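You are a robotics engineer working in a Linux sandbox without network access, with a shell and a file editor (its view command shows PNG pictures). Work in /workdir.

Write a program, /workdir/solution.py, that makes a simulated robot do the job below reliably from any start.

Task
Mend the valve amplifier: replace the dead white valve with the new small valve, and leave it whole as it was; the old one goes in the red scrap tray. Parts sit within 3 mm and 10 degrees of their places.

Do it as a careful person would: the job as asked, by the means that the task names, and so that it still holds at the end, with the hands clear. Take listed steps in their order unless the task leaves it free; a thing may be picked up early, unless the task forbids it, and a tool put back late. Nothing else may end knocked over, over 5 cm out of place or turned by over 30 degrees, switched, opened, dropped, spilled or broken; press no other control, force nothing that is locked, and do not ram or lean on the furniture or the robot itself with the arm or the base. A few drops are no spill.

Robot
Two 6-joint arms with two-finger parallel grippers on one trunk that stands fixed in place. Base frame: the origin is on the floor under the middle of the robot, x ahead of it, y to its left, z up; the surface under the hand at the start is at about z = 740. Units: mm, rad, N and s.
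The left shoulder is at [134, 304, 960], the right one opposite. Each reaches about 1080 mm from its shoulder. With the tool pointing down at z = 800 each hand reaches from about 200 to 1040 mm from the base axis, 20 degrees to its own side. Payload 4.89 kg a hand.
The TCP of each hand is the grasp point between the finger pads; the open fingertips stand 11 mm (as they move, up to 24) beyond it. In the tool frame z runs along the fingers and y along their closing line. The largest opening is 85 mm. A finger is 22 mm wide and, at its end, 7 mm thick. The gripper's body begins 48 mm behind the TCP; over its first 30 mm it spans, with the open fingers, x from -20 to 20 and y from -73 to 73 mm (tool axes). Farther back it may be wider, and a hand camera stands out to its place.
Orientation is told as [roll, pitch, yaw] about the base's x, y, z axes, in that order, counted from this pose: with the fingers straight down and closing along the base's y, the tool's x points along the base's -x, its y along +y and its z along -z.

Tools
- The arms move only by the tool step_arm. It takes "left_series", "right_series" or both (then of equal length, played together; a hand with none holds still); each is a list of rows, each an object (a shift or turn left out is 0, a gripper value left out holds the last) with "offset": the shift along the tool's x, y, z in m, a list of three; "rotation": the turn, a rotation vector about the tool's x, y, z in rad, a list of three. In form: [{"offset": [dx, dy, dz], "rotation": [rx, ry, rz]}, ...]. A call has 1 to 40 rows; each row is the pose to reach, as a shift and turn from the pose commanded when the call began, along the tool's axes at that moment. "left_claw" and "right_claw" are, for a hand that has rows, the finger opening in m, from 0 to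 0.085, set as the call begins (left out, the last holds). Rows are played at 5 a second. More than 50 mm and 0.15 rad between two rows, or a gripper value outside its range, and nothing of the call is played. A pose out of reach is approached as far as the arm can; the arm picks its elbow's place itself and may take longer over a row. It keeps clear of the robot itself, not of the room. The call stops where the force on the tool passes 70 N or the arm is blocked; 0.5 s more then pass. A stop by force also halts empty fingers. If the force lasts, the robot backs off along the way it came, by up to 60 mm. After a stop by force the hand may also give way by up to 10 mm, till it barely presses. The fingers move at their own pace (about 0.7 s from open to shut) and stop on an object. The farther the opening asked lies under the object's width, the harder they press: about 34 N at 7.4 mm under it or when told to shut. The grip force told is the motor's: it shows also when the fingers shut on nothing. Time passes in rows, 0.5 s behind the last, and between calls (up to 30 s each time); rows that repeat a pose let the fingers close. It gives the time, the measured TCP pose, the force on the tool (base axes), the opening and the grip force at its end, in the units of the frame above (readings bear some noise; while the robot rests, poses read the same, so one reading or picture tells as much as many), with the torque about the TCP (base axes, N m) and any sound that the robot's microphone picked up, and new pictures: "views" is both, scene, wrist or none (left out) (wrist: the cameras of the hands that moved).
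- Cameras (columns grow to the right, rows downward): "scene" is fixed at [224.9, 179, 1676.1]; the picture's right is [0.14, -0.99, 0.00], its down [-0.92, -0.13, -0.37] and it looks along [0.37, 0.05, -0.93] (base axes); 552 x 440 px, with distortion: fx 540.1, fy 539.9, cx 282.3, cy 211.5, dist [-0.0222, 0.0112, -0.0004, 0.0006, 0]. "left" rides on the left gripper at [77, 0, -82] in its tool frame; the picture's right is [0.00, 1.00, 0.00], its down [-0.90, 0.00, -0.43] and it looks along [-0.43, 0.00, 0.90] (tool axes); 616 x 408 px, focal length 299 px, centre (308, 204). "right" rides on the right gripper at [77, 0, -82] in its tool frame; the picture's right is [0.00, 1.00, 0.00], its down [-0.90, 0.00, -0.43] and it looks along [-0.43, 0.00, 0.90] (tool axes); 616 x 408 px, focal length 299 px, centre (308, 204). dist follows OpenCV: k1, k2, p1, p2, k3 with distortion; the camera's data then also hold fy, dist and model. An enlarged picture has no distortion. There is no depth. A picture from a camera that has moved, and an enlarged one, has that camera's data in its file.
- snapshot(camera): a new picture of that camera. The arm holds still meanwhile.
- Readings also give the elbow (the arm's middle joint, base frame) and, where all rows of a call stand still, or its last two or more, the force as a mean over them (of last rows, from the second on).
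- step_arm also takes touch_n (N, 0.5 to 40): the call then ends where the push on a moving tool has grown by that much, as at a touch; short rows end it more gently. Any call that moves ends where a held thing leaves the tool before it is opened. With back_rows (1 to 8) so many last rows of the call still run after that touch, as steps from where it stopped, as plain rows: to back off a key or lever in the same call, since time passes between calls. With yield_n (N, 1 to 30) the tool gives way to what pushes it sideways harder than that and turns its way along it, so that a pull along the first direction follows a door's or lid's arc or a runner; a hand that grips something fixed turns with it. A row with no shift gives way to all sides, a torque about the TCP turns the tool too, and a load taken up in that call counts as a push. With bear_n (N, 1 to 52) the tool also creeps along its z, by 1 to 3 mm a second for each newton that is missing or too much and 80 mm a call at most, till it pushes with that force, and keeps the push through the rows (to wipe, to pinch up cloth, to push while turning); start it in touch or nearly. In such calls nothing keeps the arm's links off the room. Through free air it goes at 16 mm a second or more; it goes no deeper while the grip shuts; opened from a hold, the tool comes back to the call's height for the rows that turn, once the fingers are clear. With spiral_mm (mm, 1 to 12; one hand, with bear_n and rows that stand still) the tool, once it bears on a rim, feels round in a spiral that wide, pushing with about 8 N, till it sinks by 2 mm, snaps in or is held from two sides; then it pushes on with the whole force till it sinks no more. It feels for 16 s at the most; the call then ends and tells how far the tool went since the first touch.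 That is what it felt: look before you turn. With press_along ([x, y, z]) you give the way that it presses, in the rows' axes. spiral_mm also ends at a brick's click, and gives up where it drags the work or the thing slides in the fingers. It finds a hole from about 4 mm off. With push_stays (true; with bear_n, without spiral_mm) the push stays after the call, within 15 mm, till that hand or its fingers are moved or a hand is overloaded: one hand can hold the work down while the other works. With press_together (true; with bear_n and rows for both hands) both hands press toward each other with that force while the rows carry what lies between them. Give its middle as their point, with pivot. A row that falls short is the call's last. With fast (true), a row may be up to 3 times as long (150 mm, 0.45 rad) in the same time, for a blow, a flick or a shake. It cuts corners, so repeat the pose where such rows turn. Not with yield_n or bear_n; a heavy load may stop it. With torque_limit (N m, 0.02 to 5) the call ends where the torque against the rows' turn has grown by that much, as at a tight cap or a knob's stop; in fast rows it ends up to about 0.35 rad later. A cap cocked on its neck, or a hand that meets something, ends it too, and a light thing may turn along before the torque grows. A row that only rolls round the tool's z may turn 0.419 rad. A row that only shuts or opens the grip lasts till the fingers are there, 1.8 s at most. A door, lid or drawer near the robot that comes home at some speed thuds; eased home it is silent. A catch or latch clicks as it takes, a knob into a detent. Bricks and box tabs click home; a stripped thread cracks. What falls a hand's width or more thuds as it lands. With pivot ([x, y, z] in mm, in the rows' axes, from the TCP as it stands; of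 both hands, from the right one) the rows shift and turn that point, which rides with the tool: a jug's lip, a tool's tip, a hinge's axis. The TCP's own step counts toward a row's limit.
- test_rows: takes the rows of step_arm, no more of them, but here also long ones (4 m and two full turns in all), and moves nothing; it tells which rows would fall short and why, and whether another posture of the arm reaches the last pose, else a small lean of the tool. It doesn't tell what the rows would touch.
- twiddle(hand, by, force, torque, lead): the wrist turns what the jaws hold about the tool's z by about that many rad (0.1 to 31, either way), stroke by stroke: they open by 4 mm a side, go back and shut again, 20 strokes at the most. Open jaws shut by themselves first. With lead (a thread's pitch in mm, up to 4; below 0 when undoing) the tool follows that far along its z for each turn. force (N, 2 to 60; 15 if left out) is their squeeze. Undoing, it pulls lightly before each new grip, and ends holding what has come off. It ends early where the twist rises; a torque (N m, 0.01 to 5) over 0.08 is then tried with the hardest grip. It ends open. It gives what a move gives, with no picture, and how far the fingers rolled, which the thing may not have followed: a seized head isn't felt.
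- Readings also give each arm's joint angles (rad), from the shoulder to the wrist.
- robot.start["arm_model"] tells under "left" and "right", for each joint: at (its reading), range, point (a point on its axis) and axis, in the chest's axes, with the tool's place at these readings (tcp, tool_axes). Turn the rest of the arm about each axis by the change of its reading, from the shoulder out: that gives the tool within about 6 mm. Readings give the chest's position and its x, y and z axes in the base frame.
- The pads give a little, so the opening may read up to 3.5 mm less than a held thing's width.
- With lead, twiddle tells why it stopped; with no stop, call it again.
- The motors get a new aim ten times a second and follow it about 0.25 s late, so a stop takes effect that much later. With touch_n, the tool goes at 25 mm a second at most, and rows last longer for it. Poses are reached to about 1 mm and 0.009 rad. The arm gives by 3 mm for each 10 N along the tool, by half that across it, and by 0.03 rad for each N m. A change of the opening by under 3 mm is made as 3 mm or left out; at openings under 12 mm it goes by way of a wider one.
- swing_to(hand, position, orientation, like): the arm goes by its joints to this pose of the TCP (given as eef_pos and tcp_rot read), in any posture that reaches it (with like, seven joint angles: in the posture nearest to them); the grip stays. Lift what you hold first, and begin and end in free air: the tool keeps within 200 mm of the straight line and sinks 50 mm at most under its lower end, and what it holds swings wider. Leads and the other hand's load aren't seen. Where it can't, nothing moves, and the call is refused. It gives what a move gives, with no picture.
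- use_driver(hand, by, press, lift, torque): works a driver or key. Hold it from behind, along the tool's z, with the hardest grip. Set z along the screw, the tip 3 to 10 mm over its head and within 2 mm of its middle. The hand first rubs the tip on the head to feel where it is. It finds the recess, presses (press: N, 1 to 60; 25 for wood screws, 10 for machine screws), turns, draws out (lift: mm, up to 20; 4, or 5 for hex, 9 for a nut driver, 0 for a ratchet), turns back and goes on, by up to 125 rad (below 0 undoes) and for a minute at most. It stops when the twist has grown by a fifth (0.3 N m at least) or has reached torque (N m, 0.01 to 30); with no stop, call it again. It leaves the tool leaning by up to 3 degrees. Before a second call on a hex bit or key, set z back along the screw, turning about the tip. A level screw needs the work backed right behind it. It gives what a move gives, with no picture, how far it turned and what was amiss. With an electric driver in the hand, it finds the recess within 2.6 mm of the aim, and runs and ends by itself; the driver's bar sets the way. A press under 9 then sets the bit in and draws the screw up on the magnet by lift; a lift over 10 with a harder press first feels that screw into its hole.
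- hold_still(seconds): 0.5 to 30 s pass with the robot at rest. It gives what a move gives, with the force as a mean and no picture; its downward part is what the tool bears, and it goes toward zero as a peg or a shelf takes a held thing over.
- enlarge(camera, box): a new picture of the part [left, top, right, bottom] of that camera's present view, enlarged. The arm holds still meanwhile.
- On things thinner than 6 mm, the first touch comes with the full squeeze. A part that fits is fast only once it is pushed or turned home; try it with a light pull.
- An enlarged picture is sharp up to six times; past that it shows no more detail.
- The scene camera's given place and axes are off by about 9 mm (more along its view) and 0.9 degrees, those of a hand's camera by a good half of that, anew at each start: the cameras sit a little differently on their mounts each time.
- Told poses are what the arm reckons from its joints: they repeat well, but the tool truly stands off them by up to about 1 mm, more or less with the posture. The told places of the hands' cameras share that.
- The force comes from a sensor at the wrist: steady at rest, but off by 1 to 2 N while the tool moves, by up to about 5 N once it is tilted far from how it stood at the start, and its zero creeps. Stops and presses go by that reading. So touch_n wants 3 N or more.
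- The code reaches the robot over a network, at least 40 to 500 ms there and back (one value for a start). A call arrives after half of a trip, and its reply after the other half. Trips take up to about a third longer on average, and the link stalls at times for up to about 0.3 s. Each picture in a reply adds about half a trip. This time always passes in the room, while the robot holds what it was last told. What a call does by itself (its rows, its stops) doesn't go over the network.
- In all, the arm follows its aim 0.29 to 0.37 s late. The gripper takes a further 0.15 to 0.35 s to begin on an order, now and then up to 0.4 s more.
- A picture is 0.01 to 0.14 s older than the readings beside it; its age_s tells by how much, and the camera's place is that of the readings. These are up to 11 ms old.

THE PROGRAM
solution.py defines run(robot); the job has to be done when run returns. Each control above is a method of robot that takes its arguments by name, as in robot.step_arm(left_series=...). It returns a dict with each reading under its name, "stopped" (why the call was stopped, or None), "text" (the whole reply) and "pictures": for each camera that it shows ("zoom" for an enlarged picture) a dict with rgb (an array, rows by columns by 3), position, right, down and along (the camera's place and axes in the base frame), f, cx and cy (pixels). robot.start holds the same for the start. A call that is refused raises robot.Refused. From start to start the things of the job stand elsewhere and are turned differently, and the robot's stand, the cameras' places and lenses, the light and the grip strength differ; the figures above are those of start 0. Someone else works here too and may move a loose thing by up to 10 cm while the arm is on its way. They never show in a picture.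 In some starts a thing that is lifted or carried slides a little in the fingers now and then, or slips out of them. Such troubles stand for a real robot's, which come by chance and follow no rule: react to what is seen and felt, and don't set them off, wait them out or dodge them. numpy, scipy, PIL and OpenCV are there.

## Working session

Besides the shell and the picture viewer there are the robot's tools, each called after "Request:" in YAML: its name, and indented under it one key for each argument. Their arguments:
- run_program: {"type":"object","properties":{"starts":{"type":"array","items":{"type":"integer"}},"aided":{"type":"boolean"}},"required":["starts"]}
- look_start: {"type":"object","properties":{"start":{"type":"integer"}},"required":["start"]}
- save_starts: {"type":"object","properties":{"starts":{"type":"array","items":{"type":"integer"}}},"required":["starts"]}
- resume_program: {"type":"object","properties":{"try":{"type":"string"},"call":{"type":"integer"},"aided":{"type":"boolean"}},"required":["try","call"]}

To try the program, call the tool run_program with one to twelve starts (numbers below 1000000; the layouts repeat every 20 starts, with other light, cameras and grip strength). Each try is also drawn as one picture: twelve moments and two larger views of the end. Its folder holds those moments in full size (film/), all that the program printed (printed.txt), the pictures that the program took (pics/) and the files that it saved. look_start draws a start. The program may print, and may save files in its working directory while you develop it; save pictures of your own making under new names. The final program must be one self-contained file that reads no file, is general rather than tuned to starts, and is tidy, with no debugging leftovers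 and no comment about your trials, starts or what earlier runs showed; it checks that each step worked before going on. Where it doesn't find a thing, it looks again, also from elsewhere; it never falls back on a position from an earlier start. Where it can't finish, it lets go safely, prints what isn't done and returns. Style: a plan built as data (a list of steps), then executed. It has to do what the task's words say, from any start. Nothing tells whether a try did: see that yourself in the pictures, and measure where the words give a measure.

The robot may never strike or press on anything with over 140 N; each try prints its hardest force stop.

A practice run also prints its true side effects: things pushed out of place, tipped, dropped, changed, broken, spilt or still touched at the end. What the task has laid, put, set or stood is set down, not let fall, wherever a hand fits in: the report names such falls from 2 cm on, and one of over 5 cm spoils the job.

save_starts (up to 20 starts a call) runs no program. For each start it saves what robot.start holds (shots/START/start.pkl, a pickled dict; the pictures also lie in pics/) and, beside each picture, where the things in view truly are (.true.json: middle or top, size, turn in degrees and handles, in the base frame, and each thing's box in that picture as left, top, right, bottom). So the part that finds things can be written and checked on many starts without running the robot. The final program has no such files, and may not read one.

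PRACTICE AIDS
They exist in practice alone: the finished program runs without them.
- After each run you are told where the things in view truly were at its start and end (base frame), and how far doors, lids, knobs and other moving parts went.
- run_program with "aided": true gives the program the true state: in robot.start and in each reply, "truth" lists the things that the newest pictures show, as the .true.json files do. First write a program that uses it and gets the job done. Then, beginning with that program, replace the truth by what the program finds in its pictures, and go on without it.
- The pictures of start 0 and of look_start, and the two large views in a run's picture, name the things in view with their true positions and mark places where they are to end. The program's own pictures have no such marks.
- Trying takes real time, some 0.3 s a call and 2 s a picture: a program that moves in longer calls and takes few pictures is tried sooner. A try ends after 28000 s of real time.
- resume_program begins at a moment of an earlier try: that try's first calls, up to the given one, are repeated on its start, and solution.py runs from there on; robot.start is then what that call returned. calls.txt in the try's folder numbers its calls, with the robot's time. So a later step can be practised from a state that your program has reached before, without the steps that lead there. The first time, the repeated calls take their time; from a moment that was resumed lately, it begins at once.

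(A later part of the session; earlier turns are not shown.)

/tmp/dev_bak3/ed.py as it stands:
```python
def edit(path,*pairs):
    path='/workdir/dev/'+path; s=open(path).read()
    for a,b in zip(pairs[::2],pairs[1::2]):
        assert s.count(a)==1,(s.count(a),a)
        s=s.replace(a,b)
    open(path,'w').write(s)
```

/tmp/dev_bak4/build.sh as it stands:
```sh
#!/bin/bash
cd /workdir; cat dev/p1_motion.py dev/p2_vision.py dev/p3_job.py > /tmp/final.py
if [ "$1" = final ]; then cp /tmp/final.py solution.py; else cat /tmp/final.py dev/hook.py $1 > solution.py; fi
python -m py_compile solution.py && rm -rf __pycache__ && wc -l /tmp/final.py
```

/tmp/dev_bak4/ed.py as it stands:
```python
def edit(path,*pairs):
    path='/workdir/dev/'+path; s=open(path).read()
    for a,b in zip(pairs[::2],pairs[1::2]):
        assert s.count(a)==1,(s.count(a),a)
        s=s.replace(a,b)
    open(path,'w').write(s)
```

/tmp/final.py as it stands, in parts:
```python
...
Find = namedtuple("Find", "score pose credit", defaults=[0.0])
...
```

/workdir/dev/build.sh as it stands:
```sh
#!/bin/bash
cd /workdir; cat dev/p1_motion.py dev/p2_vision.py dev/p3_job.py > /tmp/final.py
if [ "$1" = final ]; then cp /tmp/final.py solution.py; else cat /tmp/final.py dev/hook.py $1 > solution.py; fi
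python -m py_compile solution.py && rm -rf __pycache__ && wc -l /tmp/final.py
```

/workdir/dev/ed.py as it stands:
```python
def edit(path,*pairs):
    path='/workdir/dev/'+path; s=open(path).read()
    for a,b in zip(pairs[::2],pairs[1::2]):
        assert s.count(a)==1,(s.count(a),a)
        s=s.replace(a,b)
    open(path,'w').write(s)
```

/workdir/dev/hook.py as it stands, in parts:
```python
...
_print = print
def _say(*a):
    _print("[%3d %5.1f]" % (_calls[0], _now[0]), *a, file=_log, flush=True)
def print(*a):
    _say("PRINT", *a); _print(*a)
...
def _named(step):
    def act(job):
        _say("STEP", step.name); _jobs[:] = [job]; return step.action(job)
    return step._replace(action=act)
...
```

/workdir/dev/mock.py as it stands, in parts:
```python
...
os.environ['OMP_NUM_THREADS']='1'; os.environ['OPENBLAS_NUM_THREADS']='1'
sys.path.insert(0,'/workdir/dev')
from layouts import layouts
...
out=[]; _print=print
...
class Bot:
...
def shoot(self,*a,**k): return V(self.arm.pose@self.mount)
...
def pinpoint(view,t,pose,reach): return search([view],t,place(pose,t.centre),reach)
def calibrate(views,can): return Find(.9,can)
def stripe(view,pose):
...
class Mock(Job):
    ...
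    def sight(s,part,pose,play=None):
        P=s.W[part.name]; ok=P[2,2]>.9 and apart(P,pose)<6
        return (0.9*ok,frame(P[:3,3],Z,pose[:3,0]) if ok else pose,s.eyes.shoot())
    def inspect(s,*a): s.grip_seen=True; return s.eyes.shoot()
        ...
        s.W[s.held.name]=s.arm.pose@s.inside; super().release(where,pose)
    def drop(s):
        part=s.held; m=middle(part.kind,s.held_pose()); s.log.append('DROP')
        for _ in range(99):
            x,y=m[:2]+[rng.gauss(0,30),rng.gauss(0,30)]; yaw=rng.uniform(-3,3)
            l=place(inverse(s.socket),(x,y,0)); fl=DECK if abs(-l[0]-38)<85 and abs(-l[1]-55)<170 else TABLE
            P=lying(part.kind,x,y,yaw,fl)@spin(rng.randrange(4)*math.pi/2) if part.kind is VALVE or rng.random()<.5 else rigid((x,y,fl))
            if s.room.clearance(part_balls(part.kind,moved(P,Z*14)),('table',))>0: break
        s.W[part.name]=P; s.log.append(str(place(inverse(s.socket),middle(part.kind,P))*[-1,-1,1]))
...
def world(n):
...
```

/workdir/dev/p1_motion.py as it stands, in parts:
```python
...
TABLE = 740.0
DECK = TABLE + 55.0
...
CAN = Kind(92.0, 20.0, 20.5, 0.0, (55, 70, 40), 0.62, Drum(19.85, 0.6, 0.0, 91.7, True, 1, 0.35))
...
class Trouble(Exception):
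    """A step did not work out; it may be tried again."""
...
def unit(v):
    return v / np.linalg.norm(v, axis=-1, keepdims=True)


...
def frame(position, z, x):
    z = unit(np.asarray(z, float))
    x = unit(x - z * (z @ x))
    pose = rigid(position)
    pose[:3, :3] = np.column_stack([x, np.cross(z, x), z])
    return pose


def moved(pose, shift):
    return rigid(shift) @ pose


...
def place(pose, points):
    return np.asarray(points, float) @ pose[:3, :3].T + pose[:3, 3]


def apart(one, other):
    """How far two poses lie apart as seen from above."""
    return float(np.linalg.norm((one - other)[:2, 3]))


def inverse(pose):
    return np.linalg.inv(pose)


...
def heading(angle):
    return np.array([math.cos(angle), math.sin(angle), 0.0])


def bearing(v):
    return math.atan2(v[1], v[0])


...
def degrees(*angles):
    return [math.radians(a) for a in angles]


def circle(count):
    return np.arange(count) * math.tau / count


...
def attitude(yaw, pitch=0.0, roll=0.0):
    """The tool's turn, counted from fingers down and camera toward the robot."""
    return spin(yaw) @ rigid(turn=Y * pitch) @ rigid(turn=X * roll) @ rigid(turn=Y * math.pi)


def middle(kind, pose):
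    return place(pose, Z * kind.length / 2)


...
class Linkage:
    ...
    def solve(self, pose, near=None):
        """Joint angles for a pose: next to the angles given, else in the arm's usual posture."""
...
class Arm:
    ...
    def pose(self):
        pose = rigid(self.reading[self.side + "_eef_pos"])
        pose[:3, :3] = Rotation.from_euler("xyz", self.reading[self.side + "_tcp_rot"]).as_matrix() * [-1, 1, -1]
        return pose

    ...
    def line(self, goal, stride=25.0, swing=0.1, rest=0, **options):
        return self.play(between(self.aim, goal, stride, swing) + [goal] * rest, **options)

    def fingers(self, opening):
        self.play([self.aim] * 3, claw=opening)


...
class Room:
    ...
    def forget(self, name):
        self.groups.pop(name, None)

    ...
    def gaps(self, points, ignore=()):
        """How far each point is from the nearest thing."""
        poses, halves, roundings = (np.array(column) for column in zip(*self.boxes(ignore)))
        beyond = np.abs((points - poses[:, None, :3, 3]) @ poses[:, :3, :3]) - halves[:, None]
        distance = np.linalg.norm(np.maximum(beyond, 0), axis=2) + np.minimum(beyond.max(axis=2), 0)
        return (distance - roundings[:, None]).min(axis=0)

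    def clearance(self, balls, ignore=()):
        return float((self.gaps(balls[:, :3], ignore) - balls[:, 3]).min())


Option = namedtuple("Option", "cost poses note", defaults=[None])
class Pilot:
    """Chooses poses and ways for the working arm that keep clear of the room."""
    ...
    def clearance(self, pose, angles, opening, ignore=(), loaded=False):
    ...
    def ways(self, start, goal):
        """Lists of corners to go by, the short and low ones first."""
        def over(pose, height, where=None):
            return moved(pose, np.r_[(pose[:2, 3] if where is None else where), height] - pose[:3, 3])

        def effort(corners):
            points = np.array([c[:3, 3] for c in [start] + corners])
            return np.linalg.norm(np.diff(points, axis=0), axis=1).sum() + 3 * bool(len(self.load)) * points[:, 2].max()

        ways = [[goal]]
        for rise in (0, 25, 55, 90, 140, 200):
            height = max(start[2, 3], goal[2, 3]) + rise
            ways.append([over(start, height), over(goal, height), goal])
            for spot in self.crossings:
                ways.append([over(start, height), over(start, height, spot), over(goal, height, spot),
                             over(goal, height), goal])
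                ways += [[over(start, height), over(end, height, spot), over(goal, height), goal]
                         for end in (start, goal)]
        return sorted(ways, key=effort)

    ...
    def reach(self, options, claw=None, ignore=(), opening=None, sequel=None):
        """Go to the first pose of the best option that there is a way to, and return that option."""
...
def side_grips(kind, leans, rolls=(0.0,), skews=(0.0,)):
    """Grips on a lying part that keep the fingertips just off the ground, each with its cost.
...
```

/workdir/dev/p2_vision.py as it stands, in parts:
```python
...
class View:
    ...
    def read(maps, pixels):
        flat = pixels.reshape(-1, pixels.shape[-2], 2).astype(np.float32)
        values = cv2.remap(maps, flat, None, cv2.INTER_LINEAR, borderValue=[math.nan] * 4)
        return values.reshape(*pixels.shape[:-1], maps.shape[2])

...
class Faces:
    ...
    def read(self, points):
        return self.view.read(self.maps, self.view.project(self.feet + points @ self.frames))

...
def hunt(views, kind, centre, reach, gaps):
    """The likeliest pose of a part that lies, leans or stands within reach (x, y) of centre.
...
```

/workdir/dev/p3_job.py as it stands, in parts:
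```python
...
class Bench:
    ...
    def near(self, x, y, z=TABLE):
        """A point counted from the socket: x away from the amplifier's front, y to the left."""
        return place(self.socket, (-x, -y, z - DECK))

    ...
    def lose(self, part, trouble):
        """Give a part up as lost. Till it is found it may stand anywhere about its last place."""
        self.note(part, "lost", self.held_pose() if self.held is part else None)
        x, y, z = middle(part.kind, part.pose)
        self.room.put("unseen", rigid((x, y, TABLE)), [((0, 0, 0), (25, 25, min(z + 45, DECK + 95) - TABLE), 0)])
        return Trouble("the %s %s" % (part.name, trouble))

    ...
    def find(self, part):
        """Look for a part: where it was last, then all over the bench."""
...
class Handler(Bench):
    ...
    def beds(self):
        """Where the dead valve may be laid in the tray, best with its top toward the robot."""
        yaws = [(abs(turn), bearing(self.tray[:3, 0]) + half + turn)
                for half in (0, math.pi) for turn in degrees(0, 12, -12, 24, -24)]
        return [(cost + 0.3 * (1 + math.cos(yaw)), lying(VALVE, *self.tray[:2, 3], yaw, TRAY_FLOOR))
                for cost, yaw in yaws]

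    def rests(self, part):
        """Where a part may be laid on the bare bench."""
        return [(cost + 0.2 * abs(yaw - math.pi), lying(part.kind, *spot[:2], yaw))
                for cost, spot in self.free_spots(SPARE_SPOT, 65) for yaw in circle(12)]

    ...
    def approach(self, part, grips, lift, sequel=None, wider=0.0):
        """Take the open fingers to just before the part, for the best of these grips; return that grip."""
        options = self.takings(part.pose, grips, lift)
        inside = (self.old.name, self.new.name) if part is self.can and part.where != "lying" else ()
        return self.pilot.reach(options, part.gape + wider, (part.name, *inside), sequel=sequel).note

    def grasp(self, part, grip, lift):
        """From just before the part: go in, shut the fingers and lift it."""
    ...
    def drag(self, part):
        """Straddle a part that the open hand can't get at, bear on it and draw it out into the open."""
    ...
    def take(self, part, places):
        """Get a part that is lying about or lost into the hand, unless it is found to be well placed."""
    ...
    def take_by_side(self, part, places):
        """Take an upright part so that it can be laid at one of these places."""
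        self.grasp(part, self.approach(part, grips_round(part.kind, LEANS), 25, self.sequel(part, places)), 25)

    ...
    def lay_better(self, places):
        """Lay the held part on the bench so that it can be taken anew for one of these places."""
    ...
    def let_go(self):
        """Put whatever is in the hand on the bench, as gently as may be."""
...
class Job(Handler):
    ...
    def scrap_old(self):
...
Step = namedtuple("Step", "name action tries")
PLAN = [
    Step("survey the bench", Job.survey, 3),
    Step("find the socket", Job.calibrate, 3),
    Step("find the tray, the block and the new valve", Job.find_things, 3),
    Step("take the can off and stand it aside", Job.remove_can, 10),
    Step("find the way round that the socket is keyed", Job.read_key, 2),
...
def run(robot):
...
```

```bash
cd /workdir; python - <<'E'
import sys,re; sys.path.insert(0,'/workdir/dev')
from ed import edit
edit('mock.py','def calibrate(views,can)','''def hunt(views,kind,centre,reach,gaps):
    P=JOB.W[JOB.cur[0]]; m=middle(kind,P); ax=P[:3,2]*(-1 if kind is CAN and P[2,2]<0 else 1)
    ok=np.all(np.abs(m-centre)[:2]<=np.array(reach)+3) and gaps(m[None])[0]>kind.girth-6
    return Find(.9*ok,frame(m-ax*kind.length/2,ax,Z if abs(ax[2])<.97 else -X))
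def align_free(views,drum,pose): return Find(.9,pose)
def whiteness(views,pose): return .4
def calibrate(views,can)''',
'''        P=s.W[part.name]; ok=P[2,2]>.9 and apart(P,pose)<6
''','''        P=s.W[part.name]; ok=abs(P[2,2])>.9 and apart(P,pose)<6
        if pose[2,2]<.9: return (.9*(np.linalg.norm(middle(part.kind,P)-middle(part.kind,pose))<6),pose,s.eyes.shoot())
''','''    def drop(s):''','''    def drag(s,part):
        a=part.pose; s.log.append('DRAG'); super().drag(part); s.W[part.name]=moved(s.W[part.name],(part.pose-a)[:3,3]); s.log.append(str((part.pose-a)[:2,3]))
    def drop(s):''')
E
time dev/mk 0-9 10-19; time W=420 dev/mk 20-34 35-49 0.04
```

```text
20 ok S[603. 179.] v[-72. 398.] -145 b[ 40. 288.] calls 189 cpu 24 c90/0 d33/2 n40/1 DROP [ 50.9 352.3 -39. ] n12/3 n40/0 DROP [-165.2  203.7  -39. ] n0/0 n40/0 n90/0 c90/0 DROP [11.2 40.4 46. ] c90/1 DROP [-40.   59.6  46. ] c90/0 DROP [-34.1  37.5  46. ] c90/0 ['the new valve has slipped out of the fingers', 'the can has slipped out of the fingers']
21 ok S[650. 157.] v[-63. 389.] 15 b[128. 304.] calls 159 cpu 40 c90/0 DROP [-150.7   32.1  -34.5] c40/1 d40/1 DROP [-24.9 -48.   16. ] d26/3 n-12/1 n40/1 DROP [ 52.6 353.4 -39. ] n-24/1 n40/1 n82/1 c90/0 ['the can has slipped out of the fingers', 'the dead valve has slipped out of the fingers', 'the new valve has slipped out of the fingers']
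22 ok S[598. 176.] v[-185.  394.] -118 b[ 75. 325.] calls 105 cpu 13 c90/0 d40/1 DROP [-20.   48.3  16. ] d40/3 n33/0 n82/1 c90/0 ['the dead valve has slipped out of the fingers']
23 ok S[793. 123.] v[-140.  261.] -102 b[ 31. 286.] calls 111 cpu 12 c90/0 DROP [-37.2 -23.3  46. ] c90/0 d40/1 n40/0 n90/0 c90/0 DROP [-31.1 -74.7  46. ] c90/0 ['the can has slipped out of the fingers', 'the can has slipped out of the fingers']
25 FAIL S[756. 199.] v[ 99. 386.] -68 b[-16. 304.] calls 15 cpu 6  ['the arm has no room there', 'Not done: take the can off and stand it ']
26 ok S[723. 158.] v[ 26. 306.] -120 b[120. 304.] calls 132 cpu 38 c90/0 d40/1 n12/0 n40/1 DROP [188.9 329.3 -39. ] n20/4 n40/1 n86/1 c90/0 ['the new valve has slipped out of the fingers']
27 ok S[735. 211.] v[-85. 354.] -116 b[ 93. 296.] calls 102 cpu 9 c90/0 d40/1 n40/0 DROP [ 83.3 399.  -39. ] n33/0 n90/0 c90/0 ['the new valve has slipped out of the fingers']
30 ok S[708. 177.] v[-158.  170.] -181 b[-70. 299.] calls 115 cpu 10 c90/0 DROP [-46.2  32.8  46. ] c90/0 d40/1 n40/0 n90/0 c90/0 DROP [-35.5 -57.2  46. ] c90/0 ['the can has slipped out of the fingers', 'the can has slipped out of the fingers']
32 ok S[803. 129.] v[ 14. 398.] -11 b[-75. 281.] calls 131 cpu 15 c90/0 d40/1 n32/3 DROP [-197.8  172.3  -39. ] n33/0 DROP [-208.6  186.6  -39. ] n0/0 n40/0 n90/0 c90/0 ['the new valve has slipped out of the fingers']
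35 ok S[750. 190.] v[ 32. 339.] 157 b[123. 308.] calls 102 cpu 18 c90/0 d40/1 DROP [ 110.9 -185.4  -39. ] n-24/1 n40/0 n82/1 c90/0 ['the dead valve has slipped out of the fingers']
37 FAIL S[806. 182.] v[ 48. 376.] -165 b[-73. 330.] calls 14 cpu 5  ['the arm has no room there', 'Not done: take the can off and stand it ']
38 ok S[654. 187.] v[-147.  236.] -85 b[ -1. 311.] calls 117 cpu 13 c90/0 d40/1 n40/0 DROP [-173.5  262.5  -39. ] n0/0 n40/0 n86/1 c90/0 ['the new valve has slipped out of the fingers']
41 ok S[625. 214.] v[-114.  363.] 97 b[108. 294.] calls 132 cpu 17 c90/0 DROP [-173.6   10.5   -9. ] d33/2 DROP [ 38.6 -42.7  16. ] d33/4 n-12/0 n33/0 n90/0 c90/0 DROP [ 16.7 -44.6  46. ] c90/0 ['the can has slipped out of the fingers', 'the dead valve has slipped out of the fingers', 'the can has slipped out of the fingers']
42 ok S[533. 143.] v[-173.  255.] -172 b[ 62. 325.] calls 158 cpu 41 c90/0 DROP [ -4.7 -36.9  20.5] c12/4 c40/0 c19/1 d40/1 n0/0 n40/0 n82/1 TURN c40/0 DROP [-159.5  156.7   -9. ] c90/0 ['the can has slipped out of the fingers', 'the part was held awkwardly', 'the can has slipped out of the fingers']
45 ok S[650. 141.] v[ 50. 389.] 130 b[ 22. 285.] calls 114 cpu 17 c90/0 d40/1 n-36/0 DROP [-192.1  205.4  -39. ] n0/0 n40/0 n90/0 c90/0 ['the new valve has slipped out of the fingers']
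47 ok S[544. 170.] v[-200.  386.] 107 b[  1. 311.] calls 112 cpu 17 c90/0 DROP [ 9.7 48.6 46. ] c90/1 d40/1 n-12/0 n40/0 n90/0 c90/0 ['the can has slipped out of the fingers']
49 ok S[628. 208.] v[-186.  287.] -103 b[ 90. 314.] calls 105 cpu 13 c90/0 DROP [-152.    31.7  -34.5] c40/0 d40/1 n40/0 n86/0 c90/0 ['the can has slipped out of the fingers']
real	2m7.280s
user	4m4.319s
sys	0m0.287s

real	3m50.713s
user	7m17.075s
sys	0m0.238s
```

```bash
cd /workdir; cat > /tmp/m1.py <<'E'
import sys; sys.argv=['x']; __name__='m'
exec(open('/workdir/dev/mock.py').read()); SLIP=0
_route=Pilot.route
def route(self,goal,*a,**k):
    r=_route(self,goal,*a,**k); _print('route',self.arm.aim[:3,3],np.degrees(self.arm.angles),'->',goal[:3,3],np.degrees(self.arm.linkage.solve(goal)) if self.arm.linkage.solve(goal) is not None else None,r and len(r), 'clear',self.clearance(self.arm.aim,self.arm.angles,85)); return r
Pilot.route=route
PLAN[3]=PLAN[3]._replace(tries=1)
for n in (25,37):
    rng=random.Random(n); bot=Bot(pickle.load(open(f'/workdir/shots/{n%20}/start.pkl','rb'))); JOB=bot.job=Mock(bot); JOB.W,desc=world(n); JOB.log=[]
    Job=lambda r:JOB
    run(bot); _print(n,out[-2:])
E
python /tmp/m1.py | cut -c1-190 | awk '/^route/{a[n++]=$0;next}{for(i=(n>9?n-9:0);i<n;i++)print a[i];n=0;print}'
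```

```text
route [837.5 454.7 926.5] [ -7.8  62.   24.9  65.7 105.  -33.6] -> [819.  518.  937.3] [-12.9  49.2  48.3  86.  104.3 -12.9] 5 clear (46.3710595348801, 46.3710595348801)
route [819.  518.  937.3] [-12.9  49.2  48.2  86.  104.3 -12.9] -> [828.4 519.3 873. ] [-12.2  42.5  76.9 130.8 106.6  54.9] 11 clear (37.22945185047183, 37.22945185047183)
route [828.4 519.3 873. ] [-12.2  42.5  76.9 130.8 106.6  54.9] -> [799.8 543.4 874.3] [-14.3  38.3  87.5 143.7 106.9 -26.7] 11 clear (27.49245402141848, 27.49245402141848)
route [799.8 543.4 874.3] [-14.3  38.3  87.5 143.7 106.9 -26.7] -> [871.5 533.4 881.4] [ -9.9  66.5  25.2  75.9 116.  -10.4] 5 clear (53.168689263578585, 53.168689263578585)
route [871.5 533.4 881.4] [ -9.9  66.6  24.9  75.8 116.  -10.4] -> [755.5 199.4 918. ] [  7.   36.4  74.9 111.2  90.    7. ] None clear (46.130007992864, 46.130007992864)
route [871.5 533.4 881.4] [ -9.9  66.6  24.9  75.8 116.  -10.4] -> [755.5 199.4 918. ] [  7.   36.4  74.9 111.2  90.   -8. ] None clear (46.130007992864, 46.130007992864)
route [871.5 533.4 881.4] [ -9.9  66.6  24.9  75.8 116.  -10.4] -> [755.5 199.4 918. ] [  7.   36.4  74.9 111.2  90.   22. ] None clear (46.130007992864, 46.130007992864)
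route [871.5 533.4 881.4] [ -9.9  66.6  24.9  75.8 116.  -10.4] -> [759.4 199.4 917.9] [  6.8  38.8  69.8 104.6  89.5   6.8] None clear (46.130007992864, 46.130007992864)
route [871.5 533.4 881.4] [ -9.9  66.6  24.9  75.8 116.  -10.4] -> [751.7 199.4 917.9] [  7.2  34.2  79.6 117.9  90.5   7.2] None clear (46.130007992864, 46.130007992864)
25 ['take the can off and stand it aside: the arm has no room there', 'Not done: take the can off and stand it aside; find the way round that the socket is keyed; lay the dead valve in the r
route [807.4 181.7 930.7] [  7.9  43.5  60.6 104.1  90.    7.9] -> [859.8 440.5 937.2] [ -7.1  57.6  32.3  77.  103.1  -7.1] 8 clear (42.87546074671508, 42.87546074671508)
route [859.8 440.5 937.2] [ -7.1  57.6  32.3  77.  103.1  -7.1] -> [827.8 491.6 873.3] [-10.   42.2  77.2 130.2 107.   57.1] 11 clear (47.32252584151732, 47.32252584151732)
route [827.8 491.6 873.3] [-10.   42.2  77.2 130.2 107.   57.1] -> [799.9 515.  874.6] [-12.   38.   87.8 143.  107.6 -24.4] 11 clear (18.208549448821373, 18.208549448821373)
route [799.9 515.  874.6] [-12.   38.   87.8 143.  107.7 -24.4] -> [871.6 505.2 881.3] [ -8.1  66.5  24.9  74.9 115.5  -8.4] 5 clear (51.67610298469458, 51.67610298469458)
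route [871.6 505.2 881.3] [ -8.1  66.6  24.9  74.8 115.5  -8.4] -> [805.6 181.5 918. ] [  7.9  43.8  62.1 105.8  90.    7.9] None clear (37.22409895970887, 37.22409895970887)
route [871.6 505.2 881.3] [ -8.1  66.6  24.9  74.8 115.5  -8.4] -> [805.6 181.5 918. ] [  7.9  43.8  62.1 105.8  90.   -7.1] None clear (37.22409895970887, 37.22409895970887)
route [871.6 505.2 881.3] [ -8.1  66.6  24.9  74.8 115.5  -8.4] -> [805.6 181.5 918. ] [  7.9  43.8  62.1 105.8  90.   22.9] None clear (37.22409895970887, 37.22409895970887)
route [871.6 505.2 881.3] [ -8.1  66.6  24.9  74.8 115.5  -8.4] -> [809.4 181.5 917.9] [ 7.7 46.6 56.  98.7 89.5  7.7] None clear (37.22409895970887, 37.22409895970887)
route [871.6 505.2 881.3] [ -8.1  66.6  24.9  74.8 115.5  -8.4] -> [801.8 181.5 917.9] [  8.1  41.2  67.7 112.9  90.6   8.1] None clear (37.22409895970887, 37.22409895970887)
37 ['take the can off and stand it aside: the arm has no room there', 'Not done: take the can off and stand it aside; find the way round that the socket is keyed; lay the dead valve in the r
```

```bash
cd /workdir; python - <<'E'
import sys,re; sys.path.insert(0,'/workdir/dev')
from ed import edit
edit('p1_motion.py','''        def effort(corners):''','''        def inward(pose, height):
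            return over(pose, height, pose[:2, 3] + 70 * unit(self.arm.linkage.points[0, :2] - pose[:2, 3]))

        def effort(corners):''','''            ways.append([over(start, height), over(goal, height), goal])
''','''            ways += [[up(start, height), down(goal, height), goal]
                     for up, down in itertools.product((over, inward), repeat=2)]
''','''            return np.linalg.norm(np.diff(points, axis=0), axis=1).sum() + 3 * bool(len(self.load)) * points[:, 2].max()''','''            return np.linalg.norm(np.diff(points, axis=0), axis=1).sum() + 3 * bool(len(self.load)) * points[:, 2].max()''')
E
cat > dev/x_play.py <<'E'


# ---- development only: put parts in awkward places and let the program get them back
import random as _random
_rng = _random.Random()
def _drop(job, part, kind):
    for _ in range(25):
        a = _rng.uniform(0, math.tau); want = None; high = _rng.uniform(8, 25)
        wall = job.room.groups["wall"][0][0] if "wall" in job.room.groups else None
        if kind == "block": at = job.block[:3, 3] + heading(a) * _rng.uniform(22, 36) + Z * 23; want = a; high = 5
        if kind == "tray": at = place(job.tray, heading(a) * [62, 42, 0]) + Z * 34; want = a; high = 5
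        if kind == "deck": at = job.near(_rng.uniform(-30, 30), _rng.uniform(-100, 70), DECK + 14); high = 5
        if kind == "knobs": at = job.near(_rng.uniform(-85, -70), _rng.uniform(-80, 150), DECK - 10); want = 0; high = 5
        if kind == "gap": at = job.near(job.near(0, 0)[0] * 0 + job.tray[0, 3] - job.socket[0, 3] + _rng.uniform(-30, 30), -133, DECK + 2); want = 0; high = 3
        if kind == "side": at = job.near(_rng.uniform(-20, 80), 243, DECK + 2); want = 0; high = 3
        if kind == "front": at = job.near(-72, _rng.uniform(-90, 160), DECK - 15); want = math.pi / 2; high = 3
        if kind == "wall": at = place(wall, (_rng.uniform(-200, -50), -500 - 45, 0)); at[2] = TABLE + 5; want = 0; high = 3
        options = []
        for yaw in circle(24):
            tool = attitude(yaw); held = tool @ inverse(job.grip)
            low = part.kind.length / 2 * abs(held[2, 2]) + part.kind.girth
            off = 0 if want is None else abs(math.sin(bearing(held[:3, 2]) - want))
            if off < 0.2: options.append(Option(_rng.random(), [moved(tool, at + Z * (low + high) - middle(part.kind, held))]))
            if want is None and off > 0: pass
        with contextlib.suppress(NoRoom):
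            job.pilot.reach(options, None, (), part.gape); break
    _say("INJECT", part.name, kind); _print("x: DROP", part.name, kind)
    job.lose(part, ""); job.arm.fingers(part.gape); job.arm.line(moved(job.arm.aim, Z * 50), rest=8)
def _get(job, part):
    for i in range(6):
        try:
            job.take(part, job.beds())
            if part.where in ("hand", "tray", "standing"): return
        except job.mishaps as t: print("play:", t)
    raise Trouble("gave up")
def _level(job, part):
    """hold it level under a hand that points down"""
    if part.where == "hand" and abs(job.grip[2, 2]) < 0.25: return
    if part.where in ("standing", "socket"): job.take_by_side(part, job.rests(part))
    if part.where == "hand": job.lay_better(job.beds())
    job.find(part); job.grasp(part, job.approach(part, side_grips(part.kind, degrees(0, 12, -12)), 40), 40)
def _play_about(job):
    for part, kinds in ((job.old, _rng.sample(["tray", "deck", "front"], 2) + ["gap"]), (job.new, _rng.sample(["block", "block", "side", "front"], 2))):
        try:
            for kind in kinds:
                _level(job, part); _drop(job, part, kind); _get(job, part); print("got:", part.name, part.where)
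            if part is job.old and part.where == "hand": job.scrap_old()
        except job.mishaps as t:
            print("play:", part.name, t); job.let_go(); job.room.forget("unseen")
PLAN = PLAN[:5] + [_named(Step("play", _play_about, 1))]
E
dev/mk 25 37; dev/build.sh dev/x_play.py; awk 'length>120' dev/p*.py
```

```text
1764 /tmp/final.py
```

Request:
run_program:
  starts: [212,215,216,214]
  aided: true

```text
start 212: the program ran to its end; ended at 569 s after 223 calls; force stops 0; side effects: none; picture: runs/027_start212/film.png
truly, at the start (base frame, mm): big power valve middle [625.0, 282.0, 848.0], turned -90.0 degrees; big power valve middle [625.0, 342.0, 848.0], turned -90.0 degrees; new small valve middle [499.0, 335.0, 756.0], turned 179.0 degrees; blue shielding can middle [625.0, 165.0, 841.0], turned -90.0 degrees; dead white valve middle [625.0, 165.0, 839.0], turned -90.0 degrees; scrap tray top [751.0, -29.0, 744.0], turned -77.0 degrees; valve block middle [663.0, 467.0, 751.0], turned -70.0 degrees; yellow jack plug middle [638.0, -143.0, 747.0], turned 179.0 degrees; red jack plug middle [594.0, -161.0, 747.0], turned 179.0 degrees; red scrap tray middle [751.0, -29.0, 756.0], turned -77.0 degrees; valve amplifier chassis middle [656.0, 220.0, 803.0], turned -90.0 degrees; green jack plug middle [682.0, -159.0, 747.0], turned 179.0 degrees; purple jack plug middle [726.0, -149.0, 747.0], turned 179.0 degrees
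truly, at the end (base frame, mm): big power valve middle [625.0, 282.0, 848.0], turned -90.0 degrees; big power valve middle [625.0, 342.0, 848.0], turned -90.0 degrees; new small valve middle [847.0, 605.0, 756.0], turned 61.0 degrees; blue shielding can middle [475.0, 210.0, 786.0], turned -90.0 degrees; dead white valve middle [381.0, 288.0, 756.0], turned 150.0 degrees; scrap tray top [751.0, -29.0, 744.0], turned -77.0 degrees; valve block middle [663.0, 467.0, 751.0], turned -70.0 degrees; valve leaflet middle [918.0, 335.0, 873.0], turned -84.0 degrees; valve amplifier chassis middle [656.0, 220.0, 803.0], turned -90.0 degrees; red jack plug middle [594.0, -161.0, 747.0], turned 179.0 degrees
x: DROP dead valve front
got: dead valve hand
play: dead valve the dead valve found no footing
x: DROP new valve block
got: new valve hand
x: DROP new valve block
play: the arm has no room there
play: the arm has no room there
play: the arm has no room there
play: the arm has no room there
play: the arm has no room there
play: the arm has no room there
play: new valve gave up
The valve is replaced.

start 215: the program ran to its end; ended at 1650 s after 636 calls; force stops 0; side effects: none; picture: runs/027_start215/film.png
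truly, at the start (base frame, mm): big power valve middle [625.0, 232.0, 848.0], turned -90.0 degrees; big power valve middle [625.0, 292.0, 848.0], turned -90.0 degrees; new small valve middle [534.0, 455.0, 756.0], turned 133.0 degrees; blue shielding can middle [625.0, 115.0, 841.0], turned -90.0 degrees; dead white valve middle [625.0, 115.0, 839.0], turned -90.0 degrees; scrap tray top [620.0, -63.0, 744.0], turned -87.0 degrees; valve block middle [565.0, 407.0, 751.0], turned -115.0 degrees; valve amplifier chassis middle [656.0, 170.0, 803.0], turned -90.0 degrees; red scrap tray middle [620.0, -63.0, 756.0], turned -87.0 degrees; red jack plug middle [594.0, -211.0, 747.0], turned 179.0 degrees; yellow jack plug middle [638.0, -193.0, 747.0], turned 179.0 degrees; green jack plug middle [682.0, -209.0, 747.0], turned 179.0 degrees; purple jack plug middle [726.0, -199.0, 747.0], turned 179.0 degrees
truly, at the end (base frame, mm): big power valve middle [625.0, 232.0, 848.0], turned -90.0 degrees; big power valve middle [625.0, 292.0, 848.0], turned -90.0 degrees; new small valve middle [476.0, 296.0, 756.0], turned -64.0 degrees; blue shielding can middle [474.0, 160.0, 786.0], turned -90.0 degrees; dead white valve middle [617.0, -90.0, 760.0], turned -71.0 degrees; scrap tray top [620.0, -64.0, 744.0], turned -87.0 degrees; valve block middle [565.0, 407.0, 751.0], turned -115.0 degrees; valve amplifier chassis middle [656.0, 170.0, 803.0], turned -90.0 degrees; red scrap tray middle [620.0, -64.0, 756.0], turned -87.0 degrees; red jack plug middle [594.0, -211.0, 747.0], turned 179.0 degrees; yellow jack plug middle [638.0, -193.0, 747.0], turned 179.0 degrees
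x: DROP dead valve deck
got: dead valve hand
x: DROP dead valve front
got: dead valve hand
x: DROP dead valve gap
got: dead valve tray
x: DROP new valve block
play: the new valve has slipped out of the fingers
play: the new valve lies awkwardly
play: the new valve lies awkwardly
play: the new valve lies awkwardly
play: the new valve lies awkwardly
play: the new valve lies awkwardly
play: new valve gave up
The valve is replaced.

start 216: the program ran to its end; ended at 437 s after 160 calls; force stops 0; side effects: none; picture: runs/027_start216/film.png
truly, at the start (base frame, mm): big power valve middle [625.0, 232.0, 848.0], turned -90.0 degrees; big power valve middle [625.0, 292.0, 848.0], turned -90.0 degrees; new small valve middle [629.0, 505.0, 756.0], turned -4.0 degrees; blue shielding can middle [625.0, 115.0, 841.0], turned -90.0 degrees; dead white valve middle [625.0, 115.0, 839.0], turned -90.0 degrees; scrap tray top [641.0, -76.0, 744.0], turned -85.0 degrees; red scrap tray middle [641.0, -76.0, 756.0], turned -85.0 degrees; valve block middle [672.0, 398.0, 751.0], turned -54.0 degrees; valve amplifier chassis middle [656.0, 170.0, 803.0], turned -90.0 degrees; red jack plug middle [594.0, -211.0, 747.0], turned 179.0 degrees; yellow jack plug middle [638.0, -193.0, 747.0], turned 179.0 degrees
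truly, at the end (base frame, mm): big power valve middle [625.0, 232.0, 849.0], turned -90.0 degrees; big power valve middle [625.0, 292.0, 848.0], turned -90.0 degrees; new small valve middle [629.0, 505.0, 756.0], turned -4.0 degrees; blue shielding can middle [463.0, 161.0, 786.0], turned -84.0 degrees; dead white valve middle [509.0, 153.0, 756.0], turned -174.0 degrees; scrap tray top [641.0, -76.0, 744.0], turned -85.0 degrees; valve block middle [672.0, 398.0, 751.0], turned -54.0 degrees; valve amplifier chassis middle [656.0, 170.0, 803.0], turned -90.0 degrees; valve leaflet middle [918.0, 240.0, 873.0], turned -96.0 degrees; red jack plug middle [594.0, -211.0, 747.0], turned 179.0 degrees; yellow jack plug middle [638.0, -193.0, 747.0], turned 179.0 degrees
x: DROP dead valve front
got: dead valve hand
x: DROP dead valve deck
play: the arm has no room there
got: dead valve hand
x: DROP dead valve gap
got: dead valve hand
play: dead valve the arm has no room there
play: new valve the arm has no room there
The valve is replaced.

start 214: the program ran to its end; ended at 760 s after 314 calls; force stops 0; side effects: new valve is still touched; picture: runs/027_start214/film.png
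truly, at the start (base frame, mm): big power valve middle [725.0, 232.0, 848.0], turned -90.0 degrees; big power valve middle [725.0, 292.0, 848.0], turned -90.0 degrees; new small valve middle [922.0, 460.0, 756.0], turned -9.0 degrees; blue shielding can middle [725.0, 115.0, 841.0], turned -90.0 degrees; dead white valve middle [725.0, 115.0, 839.0], turned -90.0 degrees; scrap tray top [626.0, -87.0, 744.0], turned -83.0 degrees; red scrap tray middle [626.0, -87.0, 756.0], turned -83.0 degrees; red jack plug middle [694.0, -211.0, 747.0], turned 179.0 degrees; yellow jack plug middle [738.0, -193.0, 747.0], turned 179.0 degrees; green jack plug middle [782.0, -209.0, 747.0], turned 179.0 degrees; purple jack plug middle [826.0, -199.0, 747.0], turned 179.0 degrees; valve amplifier chassis middle [756.0, 170.0, 803.0], turned -90.0 degrees; valve block middle [730.0, 446.0, 751.0], turned -113.0 degrees
truly, at the end (base frame, mm): big power valve middle [727.0, 241.0, 848.0], turned -91.0 degrees; big power valve middle [728.0, 301.0, 848.0], turned -91.0 degrees; new small valve middle [516.0, 389.0, 796.0], turned 76.0 degrees; blue shielding can middle [549.0, 111.0, 761.0], turned -27.0 degrees; dead white valve middle [580.0, 309.0, 756.0], turned 53.0 degrees; scrap tray top [535.0, 248.0, 744.0], turned -121.0 degrees; red scrap tray middle [535.0, 248.0, 756.0], turned -121.0 degrees; valve block middle [730.0, 446.0, 751.0], turned -113.0 degrees; valve amplifier chassis middle [757.0, 178.0, 803.0], turned -91.0 degrees
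x: DROP dead valve tray
got: dead valve hand
x: DROP dead valve front
got: dead valve hand
x: DROP dead valve gap
got: dead valve hand
play: dead valve the arm did not get there: it fell short
x: DROP new valve side
got: new valve hand
x: DROP new valve block
got: new valve hand
The valve is replaced.
```

```bash
cd /workdir; n=$(grep "INJECT.*gap" runs/027_start214/log.txt | cut -c2-4); W=135 dev/lg 027_start214 $n $((n+42)) all | grep -v "search\|align\|pinpoint" | cut -c1-140 | head -90
```

```text
172 arm 18 {} [608.8, -19.2, 824.5] [-0.005, 0.005, -3.136] F [-0.8, -0.5, -0.6] o 28.3 
172 truth dead [621, -18, 812] 91.0 89
172 reach cost 0.95 [608.3 -18.9 825.6] z[0 0 -100] x[100 0 0]
172 INJECT dead valve gap
172 note dead valve lost mid [619.3 -19.4 815.7] z[-100. -1. 1.]
173 arm 3 {'left_claw': 0.048} [608.8, -19.2, 824.6] [-0.005, 0.005, -3.136] F [-0.6, -0.5, -0.3] o 48.0 
173 truth dead [619, -18, 756] 90.0 92
174 arm 10 {} [609.1, -19.3, 874.7] [-0.004, 0, -3.137] F [-0.2, -0.2, 0] o 48.0 
174 note dead valve lost mid [619.3 -19.4 815.7] z[-100. -1. 1.]
175 arm 26 {'left_claw': 0.085} [712.1, 22.9, 922.3] [-0.204, 0.449, -0.004] F [0.3, -0.9, 1.1] o 85.2 
175 reach cost 0.69 [711.2 22.9 922.5] z[-43 -20 -88] x[-90 0 43]
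176 hunt [62] 0.54 mid [639.9 -5.7 828.5] [-91. -6. -41.] w 0.73
177 arm 12 {'left_claw': 0.085} [623, -48.7, 957.7] [0.002, -0.154, 1.196] F [0.3, 0.2, -0.1] o 85.2 
177 reach cost 0.15 [622.4 -48.5 957.5] z[5 14 -99] x[-36 -92 -15]
179 arm 20 {'left_claw': 0.085} [623.7, 37.6, 957.5] [-0.002, -0.152, -1.197] F [-0.2, -0.9, -0.4] o 85.2 
179 reach cost 0.26 [623.9 37.6 957.5] z[5 -14 -99] x[-36 92 -15]
181 arm 12 {'left_claw': 0.085} [661, -4.8, 963.7] [0, 0.349, 0.002] F [0.1, -0.9, 0.8] o 85.2 
181 reach cost 0.12 [661.2 -4.9 963.8] z[-34 0 -94] x[-94 0 34]
182 hunt [63, 64, 65] 0.59 mid [619. -20.4 759.4] [-99. 3. -16.] w 0.88
182 note dead valve lying mid [619.4 -20. 755.9] z[-99. 1. -11.]
183 arm 23 {'left_claw': 0.058} [601.4, -19.2, 818.5] [0.03, 0.101, -2.891] F [0.1, -0.2, -0.1] o 58.1 
183 reach cost 3.28 [601.6 -19.6 818.3] z[11 0 -99] x[96 25 10]
184 arm 2 {} [602.9, -19.6, 803.5] [0.03, 0.101, -2.891] F [-0.2, -0.2, 0.3] o 58.1 
185 arm 9 {'touch_n': 10} [607.4, -20.2, 763.5] [0.03, 0.101, -2.891] F [0, -0.7, -0.4] o 58.1 
186 arm 3 {'left_claw': 0.019} [608.1, -20.4, 767.9] [0.033, 0.105, -2.893] F [-0.3, 0.1, 7.5] o 32.4 
186 truth dead [621, -15, 756] 104.0 92
186 truth red scrap tray [629, -75, 757] -77.0 1
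186 held dead valve in tool [53.1 0. 13.3] z[-100 0 0] x[0 0 -100]
188 arm 9 {} [607.4, -19.6, 803.6] [0.03, 0.101, -2.891] F [-0.1, -0.7, -1.6] o 32.4 
188 truth dead [620, -14, 791] 105.0 92
188 truth red scrap tray [628, -74, 792] -77.0 1
189 held dead valve in tool [54.1 -1. 5.3] z[-99 0 13] x[-13 0 -99]
190 arm 19 {} [567.1, 287.8, 824.8] [0.021, -0.133, -2.618] F [-0.3, -0.1, 5.6] o 35.3 
190 truth can [575, 161, 787] -90.0 2
190 truth dead [574, 296, 809] 122.0 79
190 truth red scrap tray [599, 243, 823] -58.0 22
190 reach cost 1.69 [566.8 288.1 823.1] z[-11 -6 -99] x[86 50 -13]
192 arm 2 {} [566.6, 287.8, 824.6] [0.014, -0.131, -2.618] F [-0.3, -0.1, 6.3] o 35.5 
192 truth dead [573, 296, 808] 122.0 79
192 truth red scrap tray [598, 243, 823] -58.0 22
193 arm 26 {'touch_n': 5} [566.6, 287.7, 789.7] [0.002, -0.117, -2.62] F [-2.7, -0.9, 3] o 32.4 stopped in row 11 (left hand): TOUCH
193 truth can [549, 111, 761] -27.0 90
193 truth dead [574, 295, 775] 123.0 80
193 truth red scrap tray [596, 238, 773] -61.0 15
194 arm 3 {'left_claw': 0.042} [565.7, 288.5, 788.7] [-0.01, -0.118, -2.62] F [-0.5, -0.2, 0.8] o 42.5 
194 truth dead [575, 297, 756] 118.0 92
194 truth red scrap tray [595, 238, 773] -61.0 16
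194 note dead valve lying mid [574.9 294. 756. ] z[-87. -50. 0.]
195 arm 7 {} [572, 290.8, 843.9] [-0.01, -0.118, -2.62] F [-0.3, -0.6, -0.3] o 42.5 
195 note dead valve lost mid [574.9 294. 756. ] z[-87. -50. 0.]
196 arm 30 {'left_claw': 0.085} [558.5, 251.1, 884.6] [0.007, -0.15, 1.203] F [-0.1, 0.2, 0] o 85.2 
196 reach cost 0.40 [557.5 251.2 885. ] z[5 14 -99] x[-36 -92 -15]
198 arm 20 {'left_claw': 0.085} [558.9, 337.2, 885.4] [0, -0.148, -1.194] F [-0.4, -0.9, 0.2] o 85.2 
198 reach cost 0.27 [559. 337.3 885. ] z[5 -14 -99] x[-36 92 -15]
200 arm 12 {'left_claw': 0.085} [596.1, 294.7, 891] [0.002, 0.347, -0.003] F [-0.7, -0.2, 0.7] o 85.2 
200 reach cost 0.14 [596.2 294.8 891.3] z[-34 0 -94] x[-94 0 34]
201 hunt [69, 70, 71] 0.51 mid [576.7 296.1 759.2] [-88. -45. -14.] w 0.39
201 note dead valve lying mid [576.3 295. 757.7] z[-88. -47. -5.]
202 arm 22 {'left_claw': 0.048} [517.8, 272.6, 811.3] [0.19, 0.738, -2.527] F [0.1, 0.1, -2.4] o 48.5 
202 reach cost 1.84 [518.6 273.2 810.9] z[65 23 -73] x[60 43 67]
204 arm 2 {} [528.6, 276.7, 799.5] [0.19, 0.738, -2.527] F [-0.1, 0.2, -2.4] o 48.5 
205 arm 8 {'touch_n': 10} [554.2, 286.1, 771] [0.189, 0.738, -2.527] F [-0.2, 0.6, -2.3] o 48.5 
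205 truth dead [572, 304, 756] 118.0 92
205 truth red scrap tray [596, 246, 772] -64.0 23
206 arm 3 {'left_claw': 0.019} [554.4, 286.3, 773.7] [0.21, 0.742, -2.508] F [-0.7, 1.1, 4.2] o 33.1 
206 truth dead [576, 298, 759] 117.0 95
206 truth red scrap tray [597, 243, 773] -64.0 17
206 held dead valve in tool [38.8 0. 55.7] z[-76 0 -65] x[64 15 -75]
207 truth dead [576, 298, 758] 117.0 95
207 held dead valve in tool [39.7 -2. 55.4] z[-77 0 -64] x[63 15 -76]
208 arm 9 {} [554.1, 285.9, 810.2] [0.187, 0.738, -2.529] F [0.1, 0.1, -3.4] o 32.4 
208 truth dead [576, 298, 795] 117.0 95
208 truth red scrap tray [597, 242, 805] -64.0 11
209 truth dead [576, 298, 795] 117.0 96
209 held dead valve in tool [40.8 -1.7 53.2] z[-78 0 -62] x[62 15 -77]
209 PRINT got: dead valve hand
210 arm 21 {} [600.4, -91.4, 818.9] [-0.007, 0.67, -3.016] F [-0.4, 0.4, -2.7] o 32.4 
210 truth dead [624, -85, 801] 98.0 91
210 truth red scrap tray [625, -146, 804] -84.0 2
210 reach cost 1.21 [602. -90.7 821.1] z[62 8 -78] x[77 10 62]
211 held dead valve in tool [40.5 -1.8 53.2] z[-77 0 -64] x[63 15 -76]
213 arm 33 {} [696.6, 10.4, 850.1] [-0.045, 0.349, -0.033] F [-5.1, -43.7, 7.4] o 37.9 
213 truth dead [683, 9, 829] -93.0 77
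213 truth red scrap tray [702, 67, 829] 76.0 14
213 truth valve amplifier chassis [757, 178, 803] -91.0 0
214 arm 3 {} [699.2, 25.9, 874.5] [0.004, 0.353, 0] F [0, -0.8, 0] o 32.4 
214 truth dead [683, 25, 855] -81.0 78
214 truth red scrap tray [695, 85, 858] 89.0 5
214 PRINT play: dead valve the arm did not get there: it fell short
```

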